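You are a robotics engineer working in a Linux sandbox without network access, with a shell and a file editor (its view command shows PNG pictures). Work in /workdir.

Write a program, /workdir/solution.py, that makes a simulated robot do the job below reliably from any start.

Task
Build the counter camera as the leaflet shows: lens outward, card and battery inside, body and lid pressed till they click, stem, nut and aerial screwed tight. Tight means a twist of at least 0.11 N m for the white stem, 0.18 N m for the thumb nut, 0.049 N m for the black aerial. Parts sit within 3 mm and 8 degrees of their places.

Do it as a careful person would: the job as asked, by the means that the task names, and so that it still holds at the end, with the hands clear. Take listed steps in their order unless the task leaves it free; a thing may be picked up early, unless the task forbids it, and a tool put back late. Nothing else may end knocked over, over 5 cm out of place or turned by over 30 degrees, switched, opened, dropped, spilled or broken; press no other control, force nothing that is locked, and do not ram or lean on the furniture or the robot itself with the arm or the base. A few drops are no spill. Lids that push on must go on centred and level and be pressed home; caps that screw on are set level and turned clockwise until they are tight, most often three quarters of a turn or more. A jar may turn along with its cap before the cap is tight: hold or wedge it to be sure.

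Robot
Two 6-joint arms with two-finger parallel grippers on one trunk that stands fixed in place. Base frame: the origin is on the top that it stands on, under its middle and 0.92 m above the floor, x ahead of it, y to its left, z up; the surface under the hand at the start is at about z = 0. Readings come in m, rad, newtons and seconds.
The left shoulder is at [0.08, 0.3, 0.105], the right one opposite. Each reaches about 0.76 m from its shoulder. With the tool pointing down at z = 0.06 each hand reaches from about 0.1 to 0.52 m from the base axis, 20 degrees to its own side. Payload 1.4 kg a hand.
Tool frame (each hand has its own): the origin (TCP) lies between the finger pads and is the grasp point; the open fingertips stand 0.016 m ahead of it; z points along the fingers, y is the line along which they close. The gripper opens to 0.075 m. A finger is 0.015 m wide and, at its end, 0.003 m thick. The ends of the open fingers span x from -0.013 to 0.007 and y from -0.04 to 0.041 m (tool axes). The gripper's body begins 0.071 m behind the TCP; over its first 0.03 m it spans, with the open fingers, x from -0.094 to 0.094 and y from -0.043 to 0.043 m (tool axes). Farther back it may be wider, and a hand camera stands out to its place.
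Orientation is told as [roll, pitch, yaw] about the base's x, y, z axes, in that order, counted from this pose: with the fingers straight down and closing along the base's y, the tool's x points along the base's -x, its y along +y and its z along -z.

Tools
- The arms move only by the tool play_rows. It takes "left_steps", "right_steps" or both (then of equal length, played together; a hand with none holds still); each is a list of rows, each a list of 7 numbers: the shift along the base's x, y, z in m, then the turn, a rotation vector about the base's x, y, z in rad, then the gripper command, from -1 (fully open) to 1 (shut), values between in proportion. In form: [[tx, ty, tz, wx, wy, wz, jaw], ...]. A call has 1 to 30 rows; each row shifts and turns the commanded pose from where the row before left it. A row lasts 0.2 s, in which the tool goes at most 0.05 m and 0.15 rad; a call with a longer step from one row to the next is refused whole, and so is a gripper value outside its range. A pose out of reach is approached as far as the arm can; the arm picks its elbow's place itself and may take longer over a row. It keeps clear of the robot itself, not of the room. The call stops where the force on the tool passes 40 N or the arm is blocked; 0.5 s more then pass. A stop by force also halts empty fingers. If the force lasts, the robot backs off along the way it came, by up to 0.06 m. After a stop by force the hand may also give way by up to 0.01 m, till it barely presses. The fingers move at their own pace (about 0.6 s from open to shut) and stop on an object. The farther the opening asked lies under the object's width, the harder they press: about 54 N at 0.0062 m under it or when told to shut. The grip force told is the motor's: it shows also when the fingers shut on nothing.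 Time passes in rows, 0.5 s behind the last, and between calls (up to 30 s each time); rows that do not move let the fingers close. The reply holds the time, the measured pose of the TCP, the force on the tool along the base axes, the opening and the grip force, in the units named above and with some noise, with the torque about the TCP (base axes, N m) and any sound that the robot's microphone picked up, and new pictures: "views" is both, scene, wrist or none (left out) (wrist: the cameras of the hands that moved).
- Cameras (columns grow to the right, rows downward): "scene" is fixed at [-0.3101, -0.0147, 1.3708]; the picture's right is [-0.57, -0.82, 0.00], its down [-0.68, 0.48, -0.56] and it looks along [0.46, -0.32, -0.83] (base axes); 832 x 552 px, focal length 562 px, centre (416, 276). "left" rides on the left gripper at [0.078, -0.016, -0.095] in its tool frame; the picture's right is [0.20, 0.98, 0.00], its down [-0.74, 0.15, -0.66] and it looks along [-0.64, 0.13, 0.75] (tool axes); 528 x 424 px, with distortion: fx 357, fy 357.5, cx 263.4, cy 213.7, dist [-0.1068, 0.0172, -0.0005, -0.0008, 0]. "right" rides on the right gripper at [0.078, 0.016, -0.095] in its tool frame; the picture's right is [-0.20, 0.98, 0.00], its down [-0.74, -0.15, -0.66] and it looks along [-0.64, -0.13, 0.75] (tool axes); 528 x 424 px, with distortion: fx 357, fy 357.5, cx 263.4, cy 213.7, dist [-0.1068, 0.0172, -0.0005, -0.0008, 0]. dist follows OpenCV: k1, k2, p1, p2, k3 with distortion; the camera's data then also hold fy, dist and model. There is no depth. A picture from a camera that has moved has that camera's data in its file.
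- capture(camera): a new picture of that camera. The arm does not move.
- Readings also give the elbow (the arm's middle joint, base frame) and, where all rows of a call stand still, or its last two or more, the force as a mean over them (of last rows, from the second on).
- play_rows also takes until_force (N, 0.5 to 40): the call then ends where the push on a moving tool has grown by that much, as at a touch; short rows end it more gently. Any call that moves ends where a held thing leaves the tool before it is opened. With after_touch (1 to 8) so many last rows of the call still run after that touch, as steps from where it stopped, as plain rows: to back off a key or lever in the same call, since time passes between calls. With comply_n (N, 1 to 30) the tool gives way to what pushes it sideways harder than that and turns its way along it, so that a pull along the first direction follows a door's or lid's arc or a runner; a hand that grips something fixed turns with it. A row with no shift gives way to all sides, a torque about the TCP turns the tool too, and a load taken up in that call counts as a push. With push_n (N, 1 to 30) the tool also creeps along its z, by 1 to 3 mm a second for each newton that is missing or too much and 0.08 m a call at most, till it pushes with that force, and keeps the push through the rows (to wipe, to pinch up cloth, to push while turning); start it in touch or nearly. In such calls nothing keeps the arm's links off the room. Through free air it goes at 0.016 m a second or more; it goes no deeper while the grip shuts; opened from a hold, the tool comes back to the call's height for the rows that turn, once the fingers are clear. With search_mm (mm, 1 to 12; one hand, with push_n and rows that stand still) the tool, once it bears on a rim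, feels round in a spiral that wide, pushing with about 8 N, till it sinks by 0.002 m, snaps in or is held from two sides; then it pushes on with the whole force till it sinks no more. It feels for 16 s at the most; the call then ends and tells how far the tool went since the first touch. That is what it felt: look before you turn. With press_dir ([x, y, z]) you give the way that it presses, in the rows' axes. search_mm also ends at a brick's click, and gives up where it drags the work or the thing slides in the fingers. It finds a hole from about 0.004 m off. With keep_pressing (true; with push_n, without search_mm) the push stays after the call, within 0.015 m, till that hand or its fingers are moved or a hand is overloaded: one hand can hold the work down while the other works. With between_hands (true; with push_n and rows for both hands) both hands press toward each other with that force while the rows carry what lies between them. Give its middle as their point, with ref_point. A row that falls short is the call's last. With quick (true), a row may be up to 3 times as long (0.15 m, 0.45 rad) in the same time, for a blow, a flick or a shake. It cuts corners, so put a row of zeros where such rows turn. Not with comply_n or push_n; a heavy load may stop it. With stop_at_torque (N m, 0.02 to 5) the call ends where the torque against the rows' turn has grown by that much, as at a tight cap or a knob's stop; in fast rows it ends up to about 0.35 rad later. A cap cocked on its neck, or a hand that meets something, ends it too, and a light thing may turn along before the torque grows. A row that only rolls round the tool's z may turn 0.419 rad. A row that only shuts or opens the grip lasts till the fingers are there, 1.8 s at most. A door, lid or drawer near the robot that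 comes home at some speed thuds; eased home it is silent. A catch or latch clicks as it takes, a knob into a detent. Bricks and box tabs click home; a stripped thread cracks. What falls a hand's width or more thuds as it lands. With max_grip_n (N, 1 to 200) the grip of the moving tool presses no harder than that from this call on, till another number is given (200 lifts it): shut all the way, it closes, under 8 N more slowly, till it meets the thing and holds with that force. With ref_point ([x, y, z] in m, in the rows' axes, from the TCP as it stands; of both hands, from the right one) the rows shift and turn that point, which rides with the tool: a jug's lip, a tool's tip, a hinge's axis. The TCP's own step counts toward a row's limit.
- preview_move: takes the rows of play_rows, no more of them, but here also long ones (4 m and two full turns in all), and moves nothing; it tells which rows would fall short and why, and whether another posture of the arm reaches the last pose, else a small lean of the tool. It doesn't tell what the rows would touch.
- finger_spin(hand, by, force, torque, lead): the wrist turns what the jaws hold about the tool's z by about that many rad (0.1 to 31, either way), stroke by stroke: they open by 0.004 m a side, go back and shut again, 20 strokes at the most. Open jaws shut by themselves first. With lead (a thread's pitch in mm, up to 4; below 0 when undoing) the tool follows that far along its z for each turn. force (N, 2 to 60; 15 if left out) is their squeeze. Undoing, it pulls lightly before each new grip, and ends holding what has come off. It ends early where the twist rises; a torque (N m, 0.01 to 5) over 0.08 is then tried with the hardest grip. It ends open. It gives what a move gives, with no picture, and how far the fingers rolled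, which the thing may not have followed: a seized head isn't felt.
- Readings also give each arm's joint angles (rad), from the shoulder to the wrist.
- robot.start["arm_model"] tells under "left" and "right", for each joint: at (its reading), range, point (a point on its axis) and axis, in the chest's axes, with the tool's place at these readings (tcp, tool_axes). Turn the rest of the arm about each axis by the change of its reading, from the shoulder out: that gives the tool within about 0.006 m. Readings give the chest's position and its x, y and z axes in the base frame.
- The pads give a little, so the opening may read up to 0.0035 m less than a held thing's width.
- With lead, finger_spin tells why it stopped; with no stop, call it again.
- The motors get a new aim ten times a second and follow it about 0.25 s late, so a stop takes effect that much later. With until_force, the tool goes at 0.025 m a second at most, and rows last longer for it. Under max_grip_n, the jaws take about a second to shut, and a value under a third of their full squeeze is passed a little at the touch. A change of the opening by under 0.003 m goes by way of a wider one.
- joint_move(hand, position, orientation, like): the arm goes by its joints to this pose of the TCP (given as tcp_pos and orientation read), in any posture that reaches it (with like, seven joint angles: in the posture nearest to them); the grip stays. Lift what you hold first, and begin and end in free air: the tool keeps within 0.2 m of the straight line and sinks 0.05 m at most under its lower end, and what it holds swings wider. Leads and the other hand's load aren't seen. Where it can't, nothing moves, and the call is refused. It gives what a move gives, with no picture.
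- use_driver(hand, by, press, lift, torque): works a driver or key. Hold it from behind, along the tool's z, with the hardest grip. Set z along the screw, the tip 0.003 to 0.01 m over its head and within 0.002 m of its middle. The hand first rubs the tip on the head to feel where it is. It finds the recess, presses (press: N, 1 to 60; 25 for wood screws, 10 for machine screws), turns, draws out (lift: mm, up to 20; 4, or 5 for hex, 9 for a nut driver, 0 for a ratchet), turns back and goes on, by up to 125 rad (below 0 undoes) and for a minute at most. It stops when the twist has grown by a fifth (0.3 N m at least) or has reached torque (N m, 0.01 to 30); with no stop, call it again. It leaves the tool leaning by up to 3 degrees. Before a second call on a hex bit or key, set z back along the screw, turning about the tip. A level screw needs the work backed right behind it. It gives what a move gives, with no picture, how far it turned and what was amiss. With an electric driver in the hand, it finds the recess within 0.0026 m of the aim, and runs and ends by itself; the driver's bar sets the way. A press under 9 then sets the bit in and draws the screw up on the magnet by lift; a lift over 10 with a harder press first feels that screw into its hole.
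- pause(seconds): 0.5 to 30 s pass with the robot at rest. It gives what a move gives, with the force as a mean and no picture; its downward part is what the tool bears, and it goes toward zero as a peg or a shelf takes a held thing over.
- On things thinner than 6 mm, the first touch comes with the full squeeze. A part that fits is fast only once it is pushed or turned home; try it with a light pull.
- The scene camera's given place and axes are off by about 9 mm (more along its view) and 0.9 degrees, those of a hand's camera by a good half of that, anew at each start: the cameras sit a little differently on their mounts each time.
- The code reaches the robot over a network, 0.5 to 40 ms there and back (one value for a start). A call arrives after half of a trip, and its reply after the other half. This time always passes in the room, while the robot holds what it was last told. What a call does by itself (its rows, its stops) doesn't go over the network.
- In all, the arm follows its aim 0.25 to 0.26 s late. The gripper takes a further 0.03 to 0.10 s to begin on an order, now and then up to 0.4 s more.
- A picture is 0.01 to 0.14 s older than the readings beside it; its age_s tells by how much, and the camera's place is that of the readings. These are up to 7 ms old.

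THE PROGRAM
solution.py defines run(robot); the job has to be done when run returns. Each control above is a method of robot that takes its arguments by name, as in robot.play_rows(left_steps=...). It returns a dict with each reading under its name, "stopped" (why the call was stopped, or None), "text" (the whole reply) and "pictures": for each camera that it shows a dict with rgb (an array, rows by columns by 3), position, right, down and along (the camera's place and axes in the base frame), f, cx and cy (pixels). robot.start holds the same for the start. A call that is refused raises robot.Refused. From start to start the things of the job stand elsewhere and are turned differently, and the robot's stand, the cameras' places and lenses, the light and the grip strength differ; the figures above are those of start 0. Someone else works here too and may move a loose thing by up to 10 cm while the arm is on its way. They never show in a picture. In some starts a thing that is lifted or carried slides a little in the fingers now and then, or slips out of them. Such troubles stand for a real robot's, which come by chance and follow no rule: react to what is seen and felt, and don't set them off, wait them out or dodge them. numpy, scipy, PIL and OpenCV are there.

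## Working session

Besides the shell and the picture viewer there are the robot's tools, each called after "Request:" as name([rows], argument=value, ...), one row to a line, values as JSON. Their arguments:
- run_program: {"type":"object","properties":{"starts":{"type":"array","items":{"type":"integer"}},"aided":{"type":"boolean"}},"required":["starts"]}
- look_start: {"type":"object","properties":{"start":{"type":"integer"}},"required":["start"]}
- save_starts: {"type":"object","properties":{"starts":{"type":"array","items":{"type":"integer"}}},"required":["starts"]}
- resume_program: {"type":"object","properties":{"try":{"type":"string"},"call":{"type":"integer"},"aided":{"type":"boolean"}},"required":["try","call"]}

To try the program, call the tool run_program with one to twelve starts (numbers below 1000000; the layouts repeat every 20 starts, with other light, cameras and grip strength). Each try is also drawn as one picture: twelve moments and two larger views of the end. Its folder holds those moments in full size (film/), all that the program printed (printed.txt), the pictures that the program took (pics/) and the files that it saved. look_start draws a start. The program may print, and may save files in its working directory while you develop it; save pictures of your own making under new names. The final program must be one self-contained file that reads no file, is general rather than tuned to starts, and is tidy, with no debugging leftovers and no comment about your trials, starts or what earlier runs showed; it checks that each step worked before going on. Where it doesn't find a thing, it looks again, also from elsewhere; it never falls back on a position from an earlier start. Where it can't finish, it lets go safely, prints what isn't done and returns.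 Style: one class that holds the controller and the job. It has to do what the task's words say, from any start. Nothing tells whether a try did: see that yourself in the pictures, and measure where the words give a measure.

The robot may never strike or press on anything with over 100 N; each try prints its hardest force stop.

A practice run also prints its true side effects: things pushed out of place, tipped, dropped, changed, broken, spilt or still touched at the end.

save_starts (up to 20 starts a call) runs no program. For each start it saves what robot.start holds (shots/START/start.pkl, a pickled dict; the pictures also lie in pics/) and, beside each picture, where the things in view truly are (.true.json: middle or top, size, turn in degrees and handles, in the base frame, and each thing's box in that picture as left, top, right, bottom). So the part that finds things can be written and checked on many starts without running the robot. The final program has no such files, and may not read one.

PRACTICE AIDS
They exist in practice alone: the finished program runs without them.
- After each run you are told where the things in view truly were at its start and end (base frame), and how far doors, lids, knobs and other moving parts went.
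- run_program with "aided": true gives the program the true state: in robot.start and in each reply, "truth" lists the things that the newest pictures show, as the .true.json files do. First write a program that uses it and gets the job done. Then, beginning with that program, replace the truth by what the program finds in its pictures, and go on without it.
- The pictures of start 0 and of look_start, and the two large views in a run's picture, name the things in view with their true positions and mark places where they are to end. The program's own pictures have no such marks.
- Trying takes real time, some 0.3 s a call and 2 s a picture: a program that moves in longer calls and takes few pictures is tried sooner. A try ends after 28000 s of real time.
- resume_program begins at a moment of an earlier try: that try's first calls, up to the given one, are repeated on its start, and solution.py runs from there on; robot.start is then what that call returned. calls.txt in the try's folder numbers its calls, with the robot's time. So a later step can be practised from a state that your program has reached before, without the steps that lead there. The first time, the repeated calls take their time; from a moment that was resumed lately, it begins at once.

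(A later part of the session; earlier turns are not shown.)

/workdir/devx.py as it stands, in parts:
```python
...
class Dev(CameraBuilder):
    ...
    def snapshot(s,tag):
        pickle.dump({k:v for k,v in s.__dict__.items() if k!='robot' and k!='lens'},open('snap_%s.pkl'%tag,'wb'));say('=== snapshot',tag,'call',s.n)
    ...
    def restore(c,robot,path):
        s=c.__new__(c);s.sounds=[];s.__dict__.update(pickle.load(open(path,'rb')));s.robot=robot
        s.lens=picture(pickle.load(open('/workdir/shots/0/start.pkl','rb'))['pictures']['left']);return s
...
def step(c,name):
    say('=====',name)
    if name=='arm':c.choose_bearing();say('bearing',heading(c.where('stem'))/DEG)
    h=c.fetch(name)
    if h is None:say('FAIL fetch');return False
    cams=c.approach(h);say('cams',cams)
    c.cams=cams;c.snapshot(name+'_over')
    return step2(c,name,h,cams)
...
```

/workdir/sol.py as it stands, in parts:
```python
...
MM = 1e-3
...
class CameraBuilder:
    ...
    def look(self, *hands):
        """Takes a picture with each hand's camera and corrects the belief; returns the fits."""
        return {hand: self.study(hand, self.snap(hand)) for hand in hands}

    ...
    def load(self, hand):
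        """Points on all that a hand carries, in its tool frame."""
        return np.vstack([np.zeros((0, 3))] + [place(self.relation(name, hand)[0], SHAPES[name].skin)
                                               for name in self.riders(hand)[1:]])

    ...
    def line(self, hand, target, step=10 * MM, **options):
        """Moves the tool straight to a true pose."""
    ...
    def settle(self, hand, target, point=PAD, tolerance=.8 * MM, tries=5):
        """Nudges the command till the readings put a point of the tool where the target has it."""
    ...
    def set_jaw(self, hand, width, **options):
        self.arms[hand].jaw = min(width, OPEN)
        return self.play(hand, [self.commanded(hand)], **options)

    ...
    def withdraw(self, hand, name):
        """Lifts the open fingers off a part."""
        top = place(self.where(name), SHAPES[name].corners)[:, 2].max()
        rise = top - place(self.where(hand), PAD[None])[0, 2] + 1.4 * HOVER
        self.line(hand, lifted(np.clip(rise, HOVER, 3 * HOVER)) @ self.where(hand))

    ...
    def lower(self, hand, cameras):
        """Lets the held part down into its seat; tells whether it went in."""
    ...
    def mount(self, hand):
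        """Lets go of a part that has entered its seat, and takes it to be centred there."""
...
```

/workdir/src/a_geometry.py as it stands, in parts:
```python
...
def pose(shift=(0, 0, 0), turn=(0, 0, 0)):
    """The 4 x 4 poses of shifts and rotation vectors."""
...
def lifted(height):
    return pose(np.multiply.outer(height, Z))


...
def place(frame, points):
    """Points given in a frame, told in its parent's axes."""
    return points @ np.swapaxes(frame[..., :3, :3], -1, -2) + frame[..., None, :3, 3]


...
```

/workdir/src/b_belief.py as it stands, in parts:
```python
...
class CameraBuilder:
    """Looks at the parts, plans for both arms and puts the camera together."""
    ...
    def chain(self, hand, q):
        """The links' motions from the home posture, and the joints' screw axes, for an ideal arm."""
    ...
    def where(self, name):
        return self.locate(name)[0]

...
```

```bash
cd /workdir; cat src/d_plan.py src/e_job.py
```

```text
    # ------------------------------------------------------------ planning

    def ease(self, hand, tools, widths, things, load=np.zeros((0, 3))):
        """How well each column of tool poses suits a hand with its jaws so wide; below 0: not at all."""
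        q, margins = self.joints_for(hand, tools)
        ease = np.minimum(margins.min(0) - .05, .25) / .25
        ease[(np.abs(q[..., 4] - np.pi / 2) > 1.25).any(0)] = -1
        widths = np.broadcast_to(widths, ease.shape)
        for width in np.unique(widths):
            chosen = np.flatnonzero((ease > 0) & (widths == width))
            if len(chosen):
                tips, arm = self.room(hand, q[:, chosen], min(width, OPEN), load, things)
                free = np.minimum((tips + 2 * MM) / (4 * MM), arm / (12 * MM)).reshape(len(tools), -1).min(0)
                ease[chosen] = np.minimum(ease[chosen], free - .4)
        return ease

    def pick_ease(self, hand, name, frame, things):
        """How well each grip suits a part that lies at a pose."""
        ways = grips(name)
        tools = lifted(np.array([0, HOVER, 2.5 * HOVER]))[:, None] @ frame @ ways.tools
        return self.ease(hand, tools, ways.widths + 2 * GAPE, things)

    def seat_ease(self, hand, name, frame, things):
        """How well each grip suits for taking a part down to its seat, in the best of its turns."""
        ways, seat = grips(name), SEATS[name]
        rises = np.array([seat.drop, seat.hover]) * MM
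        ease = self.ease(hand, frame @ lifted(rises)[:, None] @ ways.tools, ways.widths + GAPE, things)
        alike = np.abs(wrapped(ways.yaws[:, None] - ways.yaws, seat.period * DEG)) < 1e-3
        return np.where(alike & (ways.pitches[:, None] == ways.pitches), ease, -1).max(1)

    def stroke_plan(self, name):
        """The hand and the tool poses, in clockwise order, for the longest stroke around a part on its seat."""
        ways, things, plans = grips(name), self.surroundings(without=[name]), []
        over = SHAPES[name].corners[:, 2].max() - GRIPS[name].at[2] * MM + 1.3 * HOVER
        tools = pose(self.seat(name)[:3, 3]) @ lifted(np.array([0, 5 * MM, over]))[:, None] @ ways.tools
        for hand in SIDE:
            ease, access = (self.ease(hand, poses, ways.widths + 2 * GAPE, things) for poses in (tools[:2], tools[2:]))
            for pitch in PITCHES:
                ring = np.tile(np.flatnonzero(ways.pitches == pitch)[::-1], 2)
                for first, length in itertools.product(range(len(ALL_ROUND)), range(3, 11)):
                    run = ring[first:first + length]
                    if ease[run].min() > .2 and access[run].max() > 0:
                        worth = np.log(length) + .3 * ease[run].min() + .1 * ease[run].mean() - pitch
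                        plans.append(Record(hand=hand, tools=ways.tools[run], over=over, door=access[run].argmax(),
                                            worth=worth))
        return max(plans, key=lambda plan: plan.worth, default=None)

    def bearing_worth(self, bearing, lying):
        """How well the rest of the job goes with the arm pointing that way."""
        frames = {'foot': pose(self.where('foot')[:3, 3], bearing * Z)}
        stand, worth = self.surroundings(without=SEATS), 0
        for name, seat in SEATS.items():
            frames[name] = frames[seat.on] @ pose(np.multiply(seat.at, MM))
            if name not in ('stem', 'nut'):
                later = list(SEATS)[list(SEATS).index(name) + 1:]
                things = stand + [(SHAPES[other], self.where(other)) for other in later]
                seated = {hand: self.seat_ease(hand, name, frames[name], things) - grips(name).costs for hand in SIDE}
                direct = max(np.minimum(seated[hand], lying[name][hand]).max() for hand in SIDE)
                relayed = max(ease.max() for ease in seated.values()) - (2 if name == 'card' else .7)
                ease = max(direct, relayed)
                aside = norm(self.where(name)[:2, 3] - frames['arm'][:2, 3] + .03 * frames['arm'][:2, 1])
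                worth += ease - 2 * (ease < -.5) - (name != 'arm') * max(0, 1 - aside / .1) * 3
            stand = stand + [(SHAPES[name], frames[name])]
        return worth

    def choose_bearing(self):
        """Turns the frame of the round stem, and with it all later seats, the way that suits best."""
        lying = {name: {hand: self.pick_ease(hand, name, self.where(name), self.surroundings(without=[name]))
                        - grips(name).costs for hand in SIDE} for name in SEATS if name not in ('stem', 'nut')}
        bearings = np.arange(18) * 20 * DEG
        worth = np.array([self.bearing_worth(bearing, lying) for bearing in bearings])
        best = bearings[(worth + .5 * np.roll(worth, 1) + .2 * np.roll(worth, -1)).argmax()]
        self.turn_frame('stem', best - heading(self.where('stem')))

    def turn_frame(self, name, angle):
        """Takes the frame of a symmetric thing to be turned about its axis."""
        self.value[name], back = self.value[name] @ yawed(angle), adjoint(yawed(-angle))
        self.cov[self.slot[name]] = back @ self.cov[self.slot[name]]
        self.cov[:, self.slot[name]] = self.cov[:, self.slot[name]] @ back.T

    def transfer_plan(self, name):
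        """The hand and grip to take a part with, and a place to set it down on the way if it needs one."""
        things, costs = self.surroundings(without=[name]), grips(name).costs
        lying = np.array([self.pick_ease(hand, name, self.where(name), things) for hand in SIDE])
        seated = np.array([self.seat_ease(hand, name, self.seat(name), things) for hand in SIDE])

        def best(first, second):
            ease = np.minimum(first, second)
            worth = np.where(ease > 0, ease - costs, -9)
            side, choice = np.unravel_index(worth.argmax(), worth.shape)
            return Record(hand=list(SIDE)[side], choice=choice, worth=worth.max(), relay=None)

        plans = [best(lying, seated)]
        if plans[0].worth < .1 and name != 'card':
            for spot in self.free_spots(name, things):
                relay = np.array([self.pick_ease(hand, name, spot, things) for hand in SIDE])
                plan = best(lying, relay)
                plan.relay, plan.worth = spot, min(plan.worth, best(relay, seated).worth) - .7
                plans.append(plan)
        plan = max(plans, key=lambda plan: plan.worth)
        return plan if plan.worth > -5 else None

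    def free_spots(self, name, things, count=40):
        """Poses on the bare counter, in reach of the arms, where a part has room around it."""
        spots = np.c_[self.random.uniform((.17, -.25), (.45, .35), (600, 2)), np.zeros(600)]
        columns = spots[:, None] + np.outer([5, 40, 100, 150], MM * Z)
        free = np.min([distances(form, frame, columns).min(1) for form, frame in things], axis=0)
        spots = spots[np.argsort(-np.minimum(free - SHAPES[name].radius, 40 * MM), kind='stable')[:count]]
        return pose(spots, np.outer(self.random.uniform(0, 2 * np.pi, count), Z))

    def seat(self, name):
        """The pose of a part that sits in its place."""
        return self.where(SEATS[name].on) @ pose(np.multiply(SEATS[name].at, MM))

    # ------------------------------------------------------------ handling

    def sees(self, name, *hands):
        """Looks with these hands; tells whether one of them found the thing where it is believed to be."""
        return any(name in fits and fits[name].good for fits in self.look(*hands).values())

    def pick(self, hand, name, choice):
        """Takes a part with one of its grips and lifts it; tells whether it is in the hand."""
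        arm, ways = self.arms[hand], grips(name)
        grip, width = ways.tools[choice], ways.widths[choice]
        top = place(self.where(name), SHAPES[name].corners)[:, 2].max()
        rise = min(top - place(self.where(name) @ grip, PAD[None])[0, 2] + 1.4 * HOVER, 3 * HOVER)
        postures = self.joints_for(hand, lifted(np.array([rise, 0])) @ self.where(name) @ grip)[0]
        self.claim(hand, postures)
        if not self.travel(hand, postures[0], min(width + 2 * GAPE + 6 * MM, OPEN)):
            return False
        self.loosen(name, (1, 1, 0, 0, 0, 10))
        if not self.sees(name, hand):
            self.doubted.add(name)
            return False
        self.line(hand, lifted(rise) @ self.where(name) @ grip)
        if self.line(hand, self.where(name) @ grip, until_force=15) and self.sees(name, hand):
            self.settle(hand, self.where(name) @ grip, tolerance=1.2 * MM)
            self.set_jaw(hand, 0, max_grip_n=GRIPS[name].squeeze)
            if -4.5 * MM < arm.width - width < 2.5 * MM:
                self.take_hold(hand, name, grip)
                self.line(hand, lifted(2 * HOVER) @ self.where(hand))
                return arm.holds == name
            self.set_jaw(hand, width + 2 * GAPE)
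        self.line(hand, lifted(rise) @ self.where(hand))
        self.doubted.add(name)
        return False

    def take_hold(self, hand, name, grip):
        """Believes a part to sit between the pads, which centre it and set it square."""
        self.arms[hand].holds = name
        pad = pose(PAD)
        slip = gap(pad, self.relation(name, hand)[0] @ grip @ pad) * (1, 0, 1, 0, 1, 0)
        self.believe(name, hand, pad @ pose(slip[:3], slip[3:]) @ inv(grip @ pad), IN_HAND, grip @ pad)

    def let_go(self, hand, parent, deviation):
        arm = self.arms[hand]
        name, arm.holds = arm.holds, None
        self.hand_over(name, parent)
        self.loosen(name, deviation)
        self.set_jaw(hand, arm.width + GAPE + 2 * MM)

    def lose(self, hand):
        """Notes that a part has slipped out of a hand."""
        name, self.arms[hand].holds = self.arms[hand].holds, None
        self.hand_over(name, None)
        self.known.remove(name)

    def withdraw(self, hand, name):
        """Lifts the open fingers off a part."""
        top = place(self.where(name), SHAPES[name].corners)[:, 2].max()
        rise = top - place(self.where(hand), PAD[None])[0, 2] + 1.4 * HOVER
        self.line(hand, lifted(np.clip(rise, HOVER, 3 * HOVER)) @ self.where(hand))

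    def put_down(self, hand, spot):
        """Sets the held part down on the counter."""
        name = self.arms[hand].holds
        postures = self.joints_for(hand, lifted(np.array([2 * HOVER, 0])) @ spot @ inv(self.value[name]))[0]
        self.claim(hand, postures)
        if not self.travel(hand, postures[0]):
            return False
        self.look(hand)
        self.line(hand, lifted(-1.5 * MM) @ spot @ inv(self.value[name]), until_force=10)
        if self.arms[hand].holds:
            self.let_go(hand, None, ON_COUNTER)
            self.believe(name, None, levelled(self.where(name)) - lifted(self.where(name)[2, 3]) + np.eye(4),
                         (3, 3, .3, 2, 2, 50))
            self.withdraw(hand, name)
        return True

    def fetch(self, name):
        """Gets a part into a hand in a way that suits its seat; returns that hand."""
        for _ in range(6):
            plan = self.transfer_plan(name) if self.find(name) else None
            if plan is None:
                break
            if self.pick(plan.hand, name, plan.choice):
                if plan.relay is None:
                    return plan.hand
                self.put_down(plan.hand, plan.relay)
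        return None

    def find(self, name):
        return True

    # ------------------------------------------------------------ fitting

    def held_over(self, hand, rises):
        """Tool poses that hold the hand's part at these heights over its seat."""
        name = self.arms[hand].holds
        return self.seat(name) @ lifted(rises) @ inv(self.value[name])

    def rise(self, name):
        return gap(self.seat(name), self.where(name))[2]

    def approach(self, hand):
        """Carries the held part over its seat, turned the easiest way, and brings the other camera up."""
        arm = self.arms[hand]
        name, seat = arm.holds, SEATS[arm.holds]
        rises = np.array([seat.hover, seat.entry, seat.drop]) * MM
        turns = np.arange(0, 360, seat.period) * DEG
        tools = self.seat(name) @ lifted(rises)[:, None] @ yawed(turns) @ inv(self.value[name])
        ease = self.ease(hand, tools, arm.width + GAPE, self.surroundings(hand))
        twist = np.abs(self.joints_for(hand, tools[0])[0][:, 5])
        self.turn_frame(name, -turns[(ease - .1 * twist).argmax()])
        postures = self.joints_for(hand, self.held_over(hand, rises))[0]
        self.claim(hand, postures)
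        if not self.travel(hand, postures[0]):
            return []
        self.loosen(name, IN_HAND, inv(self.value[name]) @ pose(PAD))
        self.look(hand)
        mouth = place(self.seat(name), np.array([[*GRIPS[name].at[:2], seat.entry]]) * MM)[0]
        helps = self.view(OTHER[hand], name, seat.on, mouth)
        return [hand] + [OTHER[hand]] * helps

    def line_up(self, hand, cameras):
        """Brings the held part to rest just over the mouth of its seat, by what the cameras see."""
        name = self.arms[hand].holds
        entry = SEATS[name].entry * MM
        for clear in (7 * MM, 3 * MM, 3 * MM):
            if self.arms[hand].holds != name or not self.sees(name, *cameras):
                return False
            miss = gap(self.seat(name) @ lifted(entry), self.where(name))
            if norm(miss[:2]) < .8 * MM and miss[2] < 5 * MM and norm(miss[3:]) < .025:
                break
            target = self.held_over(hand, entry + clear)
            if abs(miss[2] - clear) > 2 * MM:
                self.line(hand, target, 4 * MM)
            self.settle(hand, target, self.value[name][:3, 3], clear / 5, 3)
        return self.arms[hand].holds == name

    def feel_in(self, hand):
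        """Bears lightly on the mouth of the seat and feels around on it till the part sinks in."""
        arm = self.arms[hand]
        name = arm.holds
        entry = SEATS[name].entry * MM
        for depth in (3 * MM, 5 * MM):
            self.line(hand, self.held_over(hand, entry - depth), 2 * MM)
            if arm.holds != name or self.rise(name) < entry - 3 * MM:
                return arm.holds == name
            level = self.joints_for(hand, self.held_over(hand, self.rise(name)), arm.q)[0]
            arm.trim = (arm.trim + .9 * (level - arm.q)).clip(-.025, .025)
        self.push(hand, 4, search_mm=4)
        return arm.holds == name and self.rise(name) < entry - 3 * MM

    def press(self, hand):
        """Presses the held part harder and harder till it clicks."""
        for force in (4, 7, 10, 14, 18):
            if self.sounds:
                break
            self.push(hand, force)
        return bool(self.sounds)

    def lower(self, hand, cameras):
        """Lets the held part down into its seat; tells whether it went in."""
        name = self.arms[hand].holds
        seat, self.sounds = SEATS[name], []
        for _ in range(4):
            if not self.line_up(hand, cameras):
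                return False
            if self.feel_in(hand):
                if self.rise(name) > seat.drop * MM + MM:
                    self.line(hand, self.held_over(hand, seat.drop * MM), 3 * MM, until_force=12)
                return self.arms[hand].holds == name
            self.arms[hand].trim = np.zeros(6)
            self.line(hand, self.held_over(hand, seat.entry * MM + 5 * MM))
            self.loosen(name, IN_HAND, inv(self.value[name]) @ pose(PAD))
            self.loosen('foot', (2, 2, 0, 0, 0, 20))
        return False

    def mount(self, hand):
        """Lets go of a part that has entered its seat, and takes it to be centred there."""
        name = self.arms[hand].holds
        seat, rise = SEATS[name], max(self.rise(name), 0)
        turn = heading(inv(self.seat(name)) @ self.where(name))
        self.let_go(hand, seat.on, np.zeros(6))
        relative, about = pose(np.multiply(seat.at, MM)) @ lifted(min(rise, seat.drop * MM)), np.eye(4)
        if name == 'arm':
            relative, about = yawed(turn) @ relative, BOSS
        self.believe(name, seat.on, relative, (.3, .3, 1, 70, 20, 60) if name == 'arm' else (.3, .3, 2.5, 8, 8, 8), about)
        self.mounted.append(name)

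    def screw(self, name):
        """Turns a part clockwise, stroke by stroke, till it is down and the twist tells that it is tight."""
        thread, width = THREADS[name], GRIPS[name].width * MM
        plan = self.stroke_plan(name)
        if plan is None:
            return False
        hand, count = plan.hand, len(plan.tools)

        def ring(rises):
            tools = pose(self.seat(name)[:3, 3]) @ lifted(rises * np.ones(count)) @ plan.tools
            return tools, self.joints_for(hand, tools)[0]

        above = ring(plan.over)[1][plan.door]
        self.claim(hand, np.vstack([above, ring(0)[1]]))
        if not self.travel(hand, above, width + 2 * GAPE + 2 * MM):
            return False
        cameras = [hand] + [OTHER[hand]] * self.view(OTHER[hand], name, SEATS[name].on, self.seat(name)[:3, 3])
        self.look(*cameras)
        self.line(hand, ring(self.rise(name))[0][plan.door], until_force=15)
        self.play(hand, ring(self.rise(name))[1][plan.door::-1])
        tight, squeeze = 0, thread.squeeze
        for stroke in range(45):
            rise = np.clip(self.rise(name), 0, 8 * MM)
            tools, postures = ring(rise - np.linspace(0, MM, count))
            self.settle(hand, tools[0], tolerance=1.2 * MM, tries=3)
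            self.set_jaw(hand, 0, max_grip_n=squeeze)
            before = self.reply[hand + '_torque'][2]
            self.play(hand, postures[1:], stop_at_torque=thread.tight * 1.5)
            stiff, twist = 'torque' in (self.reply['stopped'] or ''), self.reply[hand + '_torque'][2]
            reached = norm(postures - self.arms[hand].q, axis=1).argmin()
            self.set_jaw(hand, width + 2 * GAPE)
            self.play(hand, ring(rise)[1][:reached + 1][::-1])
            self.loosen(name, (0, 0, .7, 0, 0, 0))
            self.loosen('foot', (1, 1, 0, 0, 0, 20))
            if name == 'nut':
                self.loosen('arm', (0, 0, 0, 20, 5, 100), BOSS)
            self.look(*cameras)
            self.note(name, stroke, reached, before, twist)
            tight = tight + 1 if stiff and reached < 4 and self.rise(name) < 1.5 * MM else 0
            if tight == 2:
                break
        self.play(hand, ring(0)[1][:plan.door + 1])
        self.line(hand, ring(plan.over)[0][plan.door])
        return tight == 2
```

```bash
cd /workdir; cat devx.py fake.py mock.py replay.py mk.sh mont.py tk.py
```

```text
"""development hooks: logging, truth, overlays, snapshots"""
import sys,pickle,time,traceback,os
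sys.path.insert(0,'/workdir')
import sol
from sol import *
np.set_printoptions(linewidth=220,suppress=True,precision=1)
NAMES={'round black foot':'foot','grey arm':'arm','red memory card':'card','orange battery':'battery','white stem':'stem','thumb nut':'nut','white camera body':'body','grey lid':'lid','black aerial':'aerial','blue parts board':'board','blue parts block':'block','camera leaflet':'leaflet'}
def say(*a):
    with open('log.txt','a') as f: print(*a,file=f)
def tpose(t): return pose(t['centre'],Z*np.radians(t['yaw']))@lifted(-t['size'][2]/2)
class Dev(CameraBuilder):
    n=0;truth={};quiet=False
    def call(s,tool,**k):
        t=time.time();r=super().call(tool,**k);s.n+=1
        for o in r.get('truth',[]):
            if o['name'] in NAMES:s.truth={**s.truth,NAMES[o['name']]:o}
        if tool=='capture':s.fresh=[NAMES[o['name']] for o in r.get('truth',[]) if o['name'] in NAMES];return r
        extra=[l for l in r['text'].split('\n') if l.strip() and not any(l.startswith(a) for a in('t:','left_','right_','chest','left joints','right joints'))]
        hs=[h for h in SIDE if h+'_steps' in k or k.get('hand')==h]
        o={a:(round(b,4) if isinstance(b,float) else b) for a,b in k.items() if 'steps' not in a and a not in('hand','position','orientation','like')}
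        say('#%d'%s.n,'t%.0f'%r.get('t',0),tool[:6],*['%s n%d %s F%s M%.2f w%.1f g%.0f'%(h[0],len(k.get(h+'_steps',[])),place(s.where(h),PAD[None])[0]*1e3,np.array(r[h+'_contact_force']).round(),r[h+'_torque'][2],r[h+'_width']*1e3,r[h+'_gripper_force']) for h in hs if h+'_torque' in r],o or '',' | '.join(extra)[:400])
        return r
    def study(s,h,pic):
        f=super().study(h,pic)
        say('#%d'%s.n,'  look',h[0],' '.join('%s:%d/%d/%d%s'%(k[:4],v.count,v.quality*100,v.surprise,('w' if v.wide else '')+('' if v.good else '!')) for k,v in f.items()))
        im=cv2.resize(pic.rgb[...,::-1],None,fx=2,fy=2,interpolation=cv2.INTER_CUBIC);im=(255*(im/255.)**.75).astype(np.uint8)
        for k,v in f.items():
            for (a,b),hit in zip(v.seen.pixels*2+.5,v.hits):cv2.circle(im,(int(a*8),int(b*8)),9,((0,255,0) if v.good else (0,255,255)) if hit else (0,0,255),-1,cv2.LINE_AA,3)
        cv2.imwrite('ov_%03d_%s.jpg'%(s.n,h[0]),im[::-1,::-1],[1,85])
        return f
    def seed(s):
        for k,o in s.truth.items():
            if k not in s.known:s.believe(k,None,tpose(o),(2,2,.5,2,2,20) if o['tilt']==0 else (3,3,2,150,150,40),pose(SHAPES[k].middle))
    def report(s,*names):
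        for k in names:
            T=s.where(k);o=s.truth.get(k);c=place(T,SHAPES[k].middle[None]*(0,0,1))[0]
            say('   ',k,'bel',c*1e3,'yaw %.1f tilt %.1f'%(heading(T)/DEG,np.arccos(min(T[2,2],1))/DEG),'| true',o and (o['centre'],o['yaw'],o['tilt']))
    def snapshot(s,tag):
        pickle.dump({k:v for k,v in s.__dict__.items() if k!='robot' and k!='lens'},open('snap_%s.pkl'%tag,'wb'));say('=== snapshot',tag,'call',s.n)
    @classmethod
    def restore(c,robot,path):
        s=c.__new__(c);s.sounds=[];s.__dict__.update(pickle.load(open(path,'rb')));s.robot=robot
        s.lens=picture(pickle.load(open('/workdir/shots/0/start.pkl','rb'))['pictures']['left']);return s
    def tsurvey(s):
        s.truth={NAMES[o['name']]:o for o in s.robot.start['truth'] if o['name'] in NAMES};s.seed();s.wake()
        for h,pts in(("left",[(.42,.27),(.25,.3),(.16,.1),(.4,.05)]),("right",[(.42,-.12),(.24,-.22),(.14,-.08),(.3,.05)])):
            for p in pts:
                q,C=s.viewpoints(h,np.r_[p,0],(.28,.36),(45,80))
                s.travel(h,q[np.argmin(norm(q-s.arms[h].q,axis=1))],OPEN);pic=s.snap(h);s.seed();s.study(h,pic)
            s.park(h)
def guard(f):
    def run(robot):
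        try:f(robot)
        except BaseException:say(traceback.format_exc());print('EXC',traceback.format_exc()[-300:])
    return run
def _note(s,name,*a):
    say('NOTE',name,*[round(v,3) if isinstance(v,float) else v for v in a],'rise %.1f'%(s.rise(name)*1e3),'| true',*['%s %s %s %s'%(k[:4],[round(v*1e3) for v in s.truth[k]['centre']],s.truth[k]['yaw'],s.truth[k]['tilt']) for k in dict.fromkeys([name,'arm' if 'arm' in s.mounted else name,'foot'])])
Dev.note=_note
_of=Dev.feel_in
def _feel(s,h):
    n=s.arms[h].holds;s.report(n,SEATS[n].on);k=s.n;r=_of(s,h);say('feel',r,s.n-k);return r
Dev.feel_in=_feel
_oc=Dev.call
def _call(s,tool,**k):
    r=_oc(s,tool,**k)
    if tool=='play_rows':
        for h in SIDE:
            if h+'_steps' in k:
                a=s.arms[h]
                with open('lag.txt','a') as f:print(s.n,h,int(bool(r['stopped'])),len(k[h+'_steps']),*np.r_[s.ideal_joints(h,a.aim,a.q)[0],a.q,a.way].round(5),*r[h+'_contact_force'],*r[h+'_torque'],file=f)
    return r
Dev.call=_call
def step(c,name):
    say('=====',name)
    if name=='arm':c.choose_bearing();say('bearing',heading(c.where('stem'))/DEG)
    h=c.fetch(name)
    if h is None:say('FAIL fetch');return False
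    cams=c.approach(h);say('cams',cams)
    c.cams=cams;c.snapshot(name+'_over')
    return step2(c,name,h,cams)
def step2(c,name,h,cams,low=True):
    if low and (not cams or not c.lower(h,cams)):say('FAIL lower');c.look(*cams);c.note(name);return False
    c.look(*cams);c.note(name)
    if name in('body','lid'):
        say('press',c.press(h),c.sounds);c.look(*cams);c.note(name)
    c.mount(h);c.withdraw(h,name);c.look(*cams);c.note(name)
    if name in THREADS:c.snapshot(name+'_on');say('screw',c.screw(name))
    c.snapshot(name);return True
"""kinematic stand-in for the robot, to shake out errors before a real try"""
import sys,os,pickle
from devx import *
class Fake:
    class Refused(Exception):pass
    def __init__(s,n):
        import json
        s.start=pickle.load(open(f'/workdir/shots/{n}/start.pkl','rb'));s.st=dict(s.start);s.st['stopped']=None;s.st['text']='';s.m=CameraBuilder(s);T={}
        for c in['scene','left','right']:
            for t in json.load(open(f'/workdir/shots/{n}/pics/000_{c}.true.json'))['things']:T.setdefault(t['name'],t)
        def walk(o):
            if isinstance(o,dict):
                if 'name' in o:yield o
                else:
                    for v in o.values():yield from walk(v)
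            elif isinstance(o,(list,tuple)):
                for v in o:yield from walk(v)
        f=f'/workdir/runs/005_start{n}/log.pkl'
        if os.path.exists(f):T={**{o['name']:o for o in walk(pickle.load(open(f,'rb')))},**T}
        s.start['truth']=list(T.values())
    def play_rows(s,**k):
        s.st=dict(s.st);s.m.reply=s.st
        for h in SIDE:
            if h+'_steps' not in k:continue
            T=s.m.read_pose(h);q=np.array(s.st[h+'_joint angles'])[JOINTS];assert 0<len(k[h+'_steps'])<=30
            for r in k[h+'_steps']:
                assert norm(r[:3])<=.05 and norm(r[3:6])<=.15 and abs(r[6])<=1,r
                p=T[:3,3]+r[:3];T=pose(turn=r[3:6])@T;T[:3,3]=p;q,ok=s.m.ideal_joints(h,T,q);lo,hi=s.m.arms[h].limits
                if not ok or (q<lo).any() or (q>hi).any():say('FAKE limit',q*1e3)
            s.st[h+'_tcp_pos']=T[:3,3];s.st[h+'_orientation']=Rotation.from_matrix((T@FINGERS_DOWN)[:3,:3]).as_euler('xyz');s.st[h+'_joint angles']=np.insert(q,2,0);s.st[h+'_width']=max((1-r[6])*OPEN/2,s.held.get(h,0));s.st['t']+=.5+.2*len(k[h+'_steps'])
        return s.st
    held={}
    def capture(s,camera):return dict(pictures={camera:dict(s.start['pictures'][camera],rgb=s.start['pictures'][camera]['rgb']*0)},text='')
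    def __getattr__(s,n):return lambda **k:s.st
def blind():
    def study(s,h,pic):return {k:Record(good=True,quality=1,count=50) for k in s.known}
    Dev.study=study
    o=Dev.pick
    def pick(s,h,name,choice):
        s.robot.held[h]=grips(name).widths[choice]-.001;return o(s,h,name,choice)
    Dev.pick=pick
    l=Dev.let_go
    def let_go(s,h,*a,**k):
        s.robot.held[h]=0;return l(s,h,*a,**k)
    Dev.let_go=let_go
if __name__=='__main__':
    os.makedirs('/tmp/fk',exist_ok=True);os.chdir('/tmp/fk');open('log.txt','w');blind();import solution;solution.run(Fake(int(sys.argv[1])))
import sys,importlib
from common import *; from kin import *
class Mock:
    class Refused(Exception):pass
    def __init__(s,n=0):
        s.start=load(n);s.st=dict(s.start);s.a={h:Arm(s.start,h) for h in('left','right')}
    def play_rows(s,**k):
        for h in('left','right'):
            if h+'_steps' in k:
                T=pose(Rof(s.st[h+'_orientation']),s.st[h+'_tcp_pos']);q=np.array(s.st[h+'_joint angles'])[J];lo=9
                for r in k[h+'_steps']:
                    T=pose(rot(r[3:6])@T[:3,:3],T[:3,3]+r[:3]);q,ok=s.a[h].ik(T,q);lo=min(lo,T[2,3])
                    assert ok and s.a[h].margin(q).min()>0,q
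                s.st=dict(s.st);s.st[h+'_tcp_pos']=T[:3,3];s.st[h+'_orientation']=Rot.from_matrix(T[:3,:3]@R0).as_euler('xyz');s.st[h+'_joint angles']=np.insert(q,2,0)
                print('   mock',h,len(k[h+'_steps']),T[:3,3].round(3),'lowest %.3f'%lo,q.round(2))
        return s.st
    def __getattr__(s,n): return lambda **k: s.st
if __name__=='__main__':
    import solution,dev;dev.X.save=lambda s:0;solution.run(Mock(int(sys.argv[1]) if len(sys.argv)>1 else 0))
"""re-study saved pictures from a snapshot (no motion between): replay.py run snap call hand [call hand ...]"""
import sys,glob,json
from devx import *
from PIL import Image
d='/workdir/runs/'+sys.argv[1];c=Dev.restore(None,d+'/snap_%s.pkl'%sys.argv[2]);os.chdir('/tmp');open('log.txt','w')
for n,h in zip(sys.argv[3::2],sys.argv[4::2]):
    f=sorted(glob.glob(d+'/pics/*_%s.png'%h));ov=sorted(glob.glob(d+'/ov_*_%s.jpg'%h[0]));f=f[len(f)-len(ov):][[int(o[-9:-6]) for o in ov].index(int(n))]
    j=json.load(open(f[:-3]+'json')) if os.path.exists(f[:-3]+'json') else {}
    L=c.lens;pic=picture(dict(rgb=np.array(Image.open(f).convert('RGB')),f=j.get('f',L.focal[0]),fy=j.get('fy',L.focal[1]),cx=j.get('cx',L.centre[0]),cy=j.get('cy',L.centre[1]),dist=j.get('dist',L.dist)))
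    c.n=int(n);t=time.time();c.study(h,pic);say(time.time()-t);c.report(*[a.holds for a in c.arms.values() if a.holds],*c.mounted[1:])
print(open('log.txt').read())
cat /workdir/src/[a-z]_*.py > /workdir/sol.py
import sys,cv2,numpy as np
def montage(ims,out,cols=3,labels=None):
    h=max(i.shape[0] for i in ims);w=max(i.shape[1] for i in ims);rows=-(-len(ims)//cols)
    M=np.zeros((rows*h,cols*w,3),np.uint8)
    for k,i in enumerate(ims):
        y,x=k//cols*h,k%cols*w;M[y:y+i.shape[0],x:x+i.shape[1]]=i
        if labels: cv2.putText(M,str(labels[k]),(x+4,y+16),0,0.55,(0,255,255),1,cv2.LINE_AA)
    cv2.imwrite(out,M)
if __name__=='__main__':
    out,cols,sc,flip=sys.argv[1],int(sys.argv[2]),float(sys.argv[3]),int(sys.argv[4]);fs=sys.argv[5:]
    ims=[cv2.resize(cv2.imread(f),None,fx=sc,fy=sc,interpolation=cv2.INTER_CUBIC if sc>1 else cv2.INTER_AREA) for f in fs]
    if flip: ims=[i[::-1,::-1] for i in ims]
    montage(ims,out,cols,[f.split('/')[-1][:-4] for f in fs])
import pickle,sys,time,numpy as np
from sol import *
from models import NAMES
np.set_printoptions(linewidth=220,suppress=True,precision=1)
def tpose(t): return pose([t['centre'][0],t['centre'][1],t['foot_top_z'][0]],Z*np.radians(t['yaw']))
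def track(s,verbose=False):
    L=pickle.load(open(f'runs/005_start{s}/log.pkl','rb'));c=CameraBuilder(Record(start=L[0][2]));tr={}
    for n,k,r in L:
        for t in r.get('truth',[]):
            if t['name'] in NAMES and t['tilt']==0:tr[NAMES[t['name']]]=tpose(t)
    rng=np.random.default_rng(s)
    for k,T in tr.items():c.believe(k,None,T@pose(rng.normal(0,1,3)*[.001,.001,0],Z*rng.normal(0,.01)),(2,2,.3,2,2,20))
    V=[];t0=time.time()
    for n,k,r in L[1:]:
        if 'left_tcp_pos' in r:c.take_readings(r)
        for h,d in r['pictures'].items():
            if h=='scene':continue
            p=picture(d);C0=c.where((h,'camera'));f=c.study(h,p);C=c.where((h,'camera'))
            p.tone=p.slopes=p.ridges=None;V.append(Record(pic=p,hand=h,C=C,fits=f,pred=gap(C0,C),screens=c.screens(h),q=c.arms[h].q))
            if verbose:print(len(V),h[0],gap(C0,C)*1e3,' '.join('%s:%d/%d%s'%(k[:3],v.quality*100,v.surprise,'' if v.good else '!') for k,v in f.items()))
    return c,V,tr,time.time()-t0
if __name__=='__main__':
    for s in map(int,sys.argv[1:]):
        c,V,tr,t=track(s,len(sys.argv)==2)
        print(s,'time/pic %.2f'%(t/len(V)),'pred',*[np.median(np.abs([v.pred for v in V if v.hand==h][10:] or [[0]*6]),0)*1480 for h in SIDE])
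        print('  ',{k:'%d/%d'%(sum(v.fits[k].good for v in V if k in v.fits),sum(k in v.fits for v in V)) for k in ['left','right']+list(tr)})
        print('  ',*['%s %s'%(k[:3],(c.where(k)[:3,3]-T[:3,3])*1e3) for k,T in tr.items()])
```

View /workdir/start0/pics/000_scene.png

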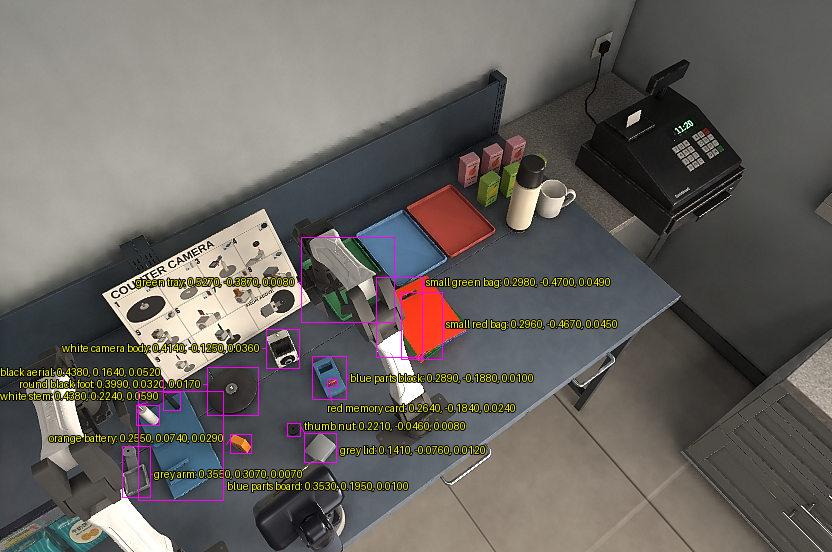

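```bash
cd /workdir; grep -v snapshot runs/011_start12/log.txt | cut -c1-420 | sed -n 1,110p
```

```text
#597   look l body:120/90/0 batt:60/93/1 bloc:67/97/2
#598   look r righ:107/93/0 body:147/83/4 arm:54/72/10 batt:55/87/11 boar:37/86/18 nut:51/61/3 card:19/78/0 aeri:53/99/14
#599 t764 play_r l n3 [301.8 101.2 228.5] F[ 1.  0. -0.] M0.03 w33.7 g29  
#600 t764 play_r l n1 [304.1 101.1 228. ] F[ 0. -0. -1.] M0.05 w33.7 g29  
#601   look l body:133/83/1 batt:59/94/0 bloc:87/84/1
#602   look r righ:107/93/0 body:135/82/3 arm:51/74/2 batt:59/86/3 boar:36/93/6 nut:51/70/1 card:21/81/0 aeri:62/99/4
#603 t766 play_r l n2 [305.6 100.6 222.8] F[ 1. -0.  2.] M-0.01 w33.7 g29  
#604 t767 play_r l n1 [305.1  99.9 225. ] F[ 2. -1.  2.] M-0.04 w33.7 g29  
#605 t768 play_r l n1 [303.6 101.2 223.7] F[ 1. -1.  1.] M0.01 w33.7 g29  
#606 t768 play_r l n1 [303.8 101.1 224.2] F[-1. -1. -2.] M-0.01 w33.7 g29  
#607   look l body:141/78/1 batt:58/93/0 bloc:87/79/2
#608   look r righ:107/96/0 body:136/83/4 arm:50/74/1 batt:52/94/1 boar:36/93/0 nut:52/78/0 card:21/87/0 aeri:62/99/0
#609 t770 play_r l n1 [304.5 100.9 224.5] F[-2.  1. -5.] M0.00 w33.7 g29  
#610 t770 play_r l n1 [304.8 100.4 225.6] F[-0.  1. -2.] M0.00 w33.7 g29  
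#611 t771 play_r l n1 [304.7 100.3 225.6] F[ 0. -1.  1.] M0.02 w33.7 g29  
    battery bel [304.7 101.4 203.7] yaw -165.3 tilt 1.3 | true ([0.306, 0.101, 0.203], 13.0, 1)
    body bel [309.1  85.4 140.2] yaw -165.4 tilt 0.9 | true ([0.311, 0.085, 0.139], -165.0, 0)
#612 t772 play_r l n4 [304.7 100.2 220.5] F[1. 1. 2.] M0.00 w33.7 g29  
#613 t774 play_r l n2 [304.6 100.2 220.4] F[ 1. -0.  3.] M0.03 w33.7 g29  
#614 t782 play_r l n1 [304.8 101.1 178.6] F[ 0.  0. -0.] M0.05 w33.7 g29 {'push_n': 4, 'press_dir': [0, 0, -1], 'search_mm': 4} the left tool went since the first touch: [0.0002, 0.0002, -0.042] | stopped in row 1 (left hand): it sank and bears again, or is held from two sides; the commanded pose is now the measured one
feel True 3
#615   look l body:214/82/5 arm:20/95/7 batt:21/98/0 card:14/85/0 foot:30/69/8 bloc:121/88/1
#616   look r righ:107/93/0 body:131/81/2 arm:49/75/1 boar:36/93/2 nut:52/72/0 batt:11/86/0 card:22/85/0 aeri:60/99/1
NOTE battery rise 5.6 | true batt [306, 101, 156] 13.0 1 arm [319, 54, 104] -165.0 0 foot [330, 12, 17] -70.0 0
#617 t784 play_r l n1 [303.9 100.9 179.1] F[0. 0. 0.] M0.01 w40.4 g0  
#618 t785 play_r l n3 [303.3 101.5 206. ] F[-1.  1. -0.] M0.01 w40.4 g0  
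#619   look l left:85/87/0 body:218/82/2 batt:27/88/2 card:14/83/3 bloc:89/90/1
#620   look r righ:107/91/0 body:134/84/2 arm:50/70/0 boar:36/93/0 nut:52/70/0 batt:23/80/0 card:22/87/0 aeri:60/99/0
NOTE battery rise 2.8 | true batt [306, 102, 154] 15.0 0 arm [319, 54, 104] -165.0 0 foot [330, 12, 17] -70.0 0
===== lid
#621 t789 play_r l n11 [148.5  81.3  44.9] F[ 1. -1.  1.] M-0.05 w72.3 g0  
#622   look l left:99/95/0 lid:81/85/6 foot:60/67/1 bloc:116/93/10 stem:27/92/0
#623 t790 play_r l n1 [149.1  82.   44.3] F[ 0. -0. -1.] M0.04 w72.3 g0  
#624 t792 play_r l n4 [149.9  81.4  13.8] F[-1. -0.  0.] M0.00 w72.3 g0 {'until_force': 15} 
#625   look l left:98/89/0 lid:81/86/2 foot:43/59/5 bloc:109/88/10 stem:17/100/0
#626 t794 play_r l n1 [149.5  81.   13.3] F[-0.  0.  1.] M0.02 w55.7 g41 {'max_grip_n': 40} 
#627 t795 play_r l n4 [149.7  80.7  41.5] F[-1. -0. -2.] M0.06 w55.7 g41  
#628 t801 play_r l n19 [307.8  93.6 208.2] F[-0.  0. -1.] M-0.01 w55.7 g40  
#629   look l body:141/82/4 lid:68/88/0 batt:16/79/2 bloc:85/77/2
#630 t805 play_r r n7 [283.3  -4.5 202.7] F[-1. -0. -0.] M-0.03 w74.9 g0  
cams ['left', 'right']
#631   look l body:141/85/2 lid:68/87/0 batt:17/88/0 bloc:85/78/0
#632   look r righ:107/91/0 body:170/83/4 arm:88/84/5 lid:65/88/4 boar:25/71/4 nut:52/79/3 stem:30/94/0 batt:24/76/3 card:22/73/0 leaf:12/100/1 aeri:72/72/3w
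#633 t807 play_r l n5 [306.4  94.3 190.6] F[ 1. -0.  0.] M0.01 w55.7 g40  
#634   look l body:155/85/2 lid:66/87/0 bloc:103/89/1
#635   look r righ:107/92/0 body:170/86/1 arm:96/87/5 lid:75/89/1 boar:25/79/2 nut:52/75/3 stem:32/89/2 leaf:12/100/0 aeri:56/74/2
#636 t809 play_r l n1 [307.   93.7 187.7] F[ 1. -0.  0.] M0.01 w55.7 g40  
#637   look l body:156/82/1 lid:65/88/0 foot:13/90/3 bloc:105/85/1
#638   look r righ:107/85/0 body:164/83/2 arm:89/87/2 lid:72/92/0 boar:25/78/1 nut:52/75/1 stem:30/94/0 leaf:12/100/0 aeri:63/75/1
    lid bel [306.8  93.8 185.6] yaw -165.5 tilt 0.5 | true ([0.308, 0.094, 0.185], -165.0, 0)
    body bel [309.2  85.2 140.3] yaw -165.4 tilt 0.7 | true ([0.311, 0.085, 0.139], -165.0, 0)
#639 t811 play_r l n4 [307.3  94.1 181.8] F[ 2. -2.  2.] M0.07 w55.7 g41  
#640 t812 play_r l n2 [307.5  93.9 180.6] F[ 1. -0.  2.] M0.02 w55.7 g40  
feel True 2
#641 t812 play_r l n1 [307.2  93.5 180.5] F[ 3. -1.  4.] M-0.01 w55.7 g40 {'until_force': 12} 
#642   look l body:139/86/2 lid:65/87/0 foot:20/73/1 bloc:104/93/2
#643   look r righ:107/90/0 body:147/82/1 arm:90/86/1 lid:64/90/0 boar:25/79/1 nut:52/72/1 stem:31/94/0 leaf:12/100/0 aeri:62/75/1
NOTE lid rise 2.1 | true lid [309, 94, 178] -165.0 1 arm [319, 54, 104] -165.0 0 foot [330, 12, 17] -70.0 0
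#644 t814 play_r l n1 [307.3  93.5 180.4] F[0. 0. 3.] M0.01 w55.7 g41 {'push_n': 4, 'press_dir': [0, 0, -1]} 
#645 t814 play_r l n1 [307.1  93.5 180.3] F[1. 0. 5.] M0.04 w55.7 g40 {'push_n': 7, 'press_dir': [0, 0, -1]} 
#646 t815 play_r l n1 [307.2  93.6 180.1] F[0. 1. 7.] M0.04 w55.7 g40 {'push_n': 10, 'press_dir': [0, 0, -1]} 
#647 t816 play_r l n1 [307.   93.3 179.6] F[-1.  1.  8.] M-0.04 w55.7 g40 {'push_n': 14, 'press_dir': [0, 0, -1]} 
#648 t816 play_r l n1 [306.8  93.4 179.6] F[-1.  3. 10.] M0.02 w55.7 g40 {'push_n': 18, 'press_dir': [0, 0, -1]} 
press False []
#649   look l body:143/86/2 lid:65/75/0 foot:18/76/3 bloc:87/86/0
#650   look r righ:107/90/0 body:139/79/1 arm:90/87/1 lid:68/88/6 boar:26/80/1 nut:52/72/1 stem:31/94/0 leaf:12/100/0 aeri:63/77/0
NOTE lid rise 2.1 | true lid [308, 94, 178] -165.0 3 arm [319, 54, 104] -165.0 0 foot [330, 12, 17] -70.0 0
#651 t818 play_r l n1 [306.7  93.8 181.7] F[-0. -0.  0.] M0.00 w62.4 g0  
#652 t820 play_r l n3 [306.2  93.8 189.4] F[-1.  0. -1.] M-0.03 w62.4 g0  
#653   look l left:98/91/0 body:117/84/2 lid:81/86/1 foot:12/83/1 bloc:100/87/1
#654   look r righ:107/94/0 body:147/84/1 arm:90/88/0 lid:74/91/1 boar:27/81/1 nut:52/72/1 stem:31/94/0 leaf:12/100/0 aeri:63/74/0
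NOTE lid rise 2.2 | true lid [308, 94, 178] -165.0 0 arm [319, 54, 104] -165.0 0 foot [330, 12, 17] -70.0 0
===== aerial
#655 t824 play_r l n13 [474.9 185.1  97.4] F[-3. -0.  8.] M0.01 w55.0 g39  heard: pop
#656   look l left:98/84/0 boar:19/89/18 body:26/88/0 arm:63/43/10! aeri:69/21/5! foot:92/54/3! stem:58/70/3 leaf:52/47/9! nut:27/47/4!
#657 t826 play_r l n3 [478.9 185.   99.4] F[0. 0. 8.] M0.04 w55.0 g40  
#658   look l left:98/90/0 boar:18/88/2 body:24/91/0 arm:47/70/5 foot:90/57/3 stem:55/79/1 leaf:53/52/3! nut:25/76/2w aeri:67/15/1!
#659 t828 play_r l n3 [478.7 184.7 100. ] F[-1.  0.  8.] M0.02 w55.0 g40  
#660   look l left:98/90/0 boar:18/88/0 body:24/87/0 arm:43/71/0 foot:90/53/1! stem:52/83/0 leaf:53/50/3! nut:23/78/0 aeri:67/12/0!
#661 t830 play_r l n3 [478.9 184.6 100. ] F[-1.  0.  8.] M0.00 w55.0 g40  
#662   look l left:98/90/0 boar:18/88/0 body:24/83/0 arm:43/70/0 foot:90/53/1! stem:52/81/0 leaf:53/52/3! nut:24/79/0 aeri:66/16/0w!
#663 t832 play_r l n3 [478.9 184.7 100. ] F[-0.  0.  8.] M0.02 w55.0 g40  
#664   look l left:98/87/0 boar:18/88/0 body:24/83/0 arm:43/76/0 foot:90/54/3! stem:52/86/0 leaf:53/52/3! nut:24/79/0 aeri:67/17/0w!
#665 t834 play_r l n3 [479.1 184.6 100. ] F[-2. -0.  8.] M0.01 w55.0 g40  
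#666   look l left:98/87/0 boar:18/88/0 body:24/83/0 arm:43/72/0 foot:90/52/3! stem:52/77/0 leaf:53/48/3! nut:24/79/0 aeri:67/16/0w!
FAIL fetch
```

```bash
cd /workdir; export OMP_NUM_THREADS=1; cat > kj.py <<'E'
from devx import *
import glob
c=CameraBuilder(Record(start=pickle.load(open('shots/12/start.pkl','rb'))))
A=[];B=[]
for f in sorted(glob.glob('runs/0*/lag.txt')):
    for l in open(f):
        w=l.split()
        if len(w)<28 or w[2]=='1':continue
        v=np.array(w[4:],float);h=w[1];n=int(w[0])
        if '011' in f and n>643:continue
        qc,q,way,F,M=v[:6],v[6:12],v[12:18],v[18:21],v[21:24]
        now=c.chain(h,q);J=np.c_[np.cross(now.axes,now.tool[:3,3]-now.points),now.axes]
        A.append(qc-q);B.append(J@np.r_[F,M])
A=np.array(A);B=np.array(B);print(len(A))
for k in range(6):
    a,b=A[:,k],B[:,k];ok=np.abs(a)<.06
    p=np.polyfit(a[ok],b[ok],1);print(k,p.round(2).tolist(),np.corrcoef(a[ok],b[ok])[0,1].round(2),np.percentile(a*1e3,[1,10,50,90,99]),np.percentile(b,[1,10,50,90,99]).round(2).tolist())
E
python3 kj.py; awk '$1>=639 && $1<=657' runs/011_start12/lag.txt | awk '{printf "%s %s st%s n%s dq:",$1,$2,$3,$4; for(i=0;i<6;i++) printf " %.1f",($(5+i)-$(11+i))*1000; printf " F:"; for(i=23;i<=28;i++) printf " %s",$i; print ""}'
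```

```text
700
0 [0.34, 0.01] 0.01 [-9.7 -5.2  0.1  4.8 10.3] [-0.56, -0.27, -0.0, 0.29, 0.52]
1 [-7.68, -0.04] -0.12 [-16.4  -8.3  -0.7   7.1  13.2] [-1.11, -0.47, -0.01, 0.41, 0.96]
2 [-6.06, -0.06] -0.1 [-34.8 -13.7  -0.2  10.4  18.7] [-1.48, -0.89, -0.07, 0.78, 1.54]
3 [-1.31, -0.03] -0.04 [-29.6 -14.   -1.7  12.9  35.2] [-1.06, -0.55, -0.04, 0.51, 1.14]
4 [-4.17, -0.0] -0.21 [-13.5  -7.6   0.    6.2  12.3] [-0.25, -0.15, 0.0, 0.13, 0.24]
5 [-0.39, 0.0] -0.05 [-22.  -14.1  -2.8   5.3  11.6] [-0.16, -0.06, 0.0, 0.08, 0.18]
639 left st0 n4 dq: 2.6 -4.6 6.5 -7.2 -0.5 3.7 F: 1.6 -1.7 2.2 0.03 0.05 0.07
640 left st0 n2 dq: 1.6 -5.2 10.4 -9.7 -2.8 6.1 F: 1.3 -0.5 2.2 0.08 0.02 0.02
641 left st0 n1 dq: -1.0 -5.9 14.9 -13.0 -3.7 4.6 F: 2.7 -0.6 3.7 0.0 0.09 -0.01
644 left st0 n1 dq: -0.1 -0.4 7.5 -5.2 -2.6 4.9 F: 0.4 0.4 2.8 0.04 0.05 0.01
645 left st0 n1 dq: 1.5 7.2 -8.9 8.6 1.6 1.1 F: 1.1 0.2 4.9 0.07 0.1 0.04
646 left st0 n1 dq: 0.1 10.9 -13.9 14.4 -1.0 -1.7 F: 0.0 0.8 6.9 0.13 0.11 0.04
647 left st0 n1 dq: -1.7 10.3 -13.9 14.2 0.4 -0.5 F: -1.1 1.3 7.6 0.16 0.14 -0.04
648 left st0 n1 dq: 1.8 12.3 -14.8 14.6 2.0 0.7 F: -1.2 3.0 10.0 0.2 0.26 0.02
651 left st0 n1 dq: 0.6 4.2 0.6 -1.4 -1.0 -0.8 F: -0.5 -0.4 0.3 0.0 0.0 0.0
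652 left st0 n3 dq: -3.7 -12.4 -58.5 34.1 -1.5 -2.8 F: -0.6 0.1 -1.1 -0.01 -0.03 -0.03
655 left st0 n13 dq: -14.0 10.2 13.2 19.2 16.1 -14.5 F: -2.8 -0.3 7.8 -0.01 0.12 0.01
657 left st0 n3 dq: -13.6 10.1 17.2 30.5 22.5 -11.5 F: 0.1 0.3 8.5 -0.02 0.13 0.04
```

```bash
cd /workdir; export OMP_NUM_THREADS=1; cat > solution.py <<'E'
import sys; sys.path.insert(0,'/workdir')
from devx import *
@guard
def run(robot):
    c=Dev.restore(robot,'/workdir/runs/011_start12/snap_lid_over.pkl')
    h='left';name='lid';cams=c.cams
    if not c.lower(h,cams):return
    c.mount(h);c.withdraw(h,name);c.look(*cams);c.note(name)
    c.set_jaw(h,0,max_grip_n=10)
    TIP=np.array([1.7,0,16])*MM
    T=c.where(h);top=place(c.where('lid'),np.array([[0,0,23*MM]]))[0]
    T=pose(top-place(T,TIP[None])[0])@T
    c.line(h,lifted(5*MM)@T);c.settle(h,lifted(5*MM)@T,TIP);c.look(*cams)
    c.snapshot('lid_loose')
    c.sounds=[]
    for d in range(4,70,6):
        c.line(h,lifted(-d*MM)@T,3*MM);c.look('right');c.note(name,d)
        if c.sounds or c.reply[h+'_contact_force'][2]>28:break
    c.line(h,lifted(20*MM)@T);c.look(*cams);c.note(name)
    c.snapshot('lid')
    step(c,'aerial')
E
```

```text
(no output)
```

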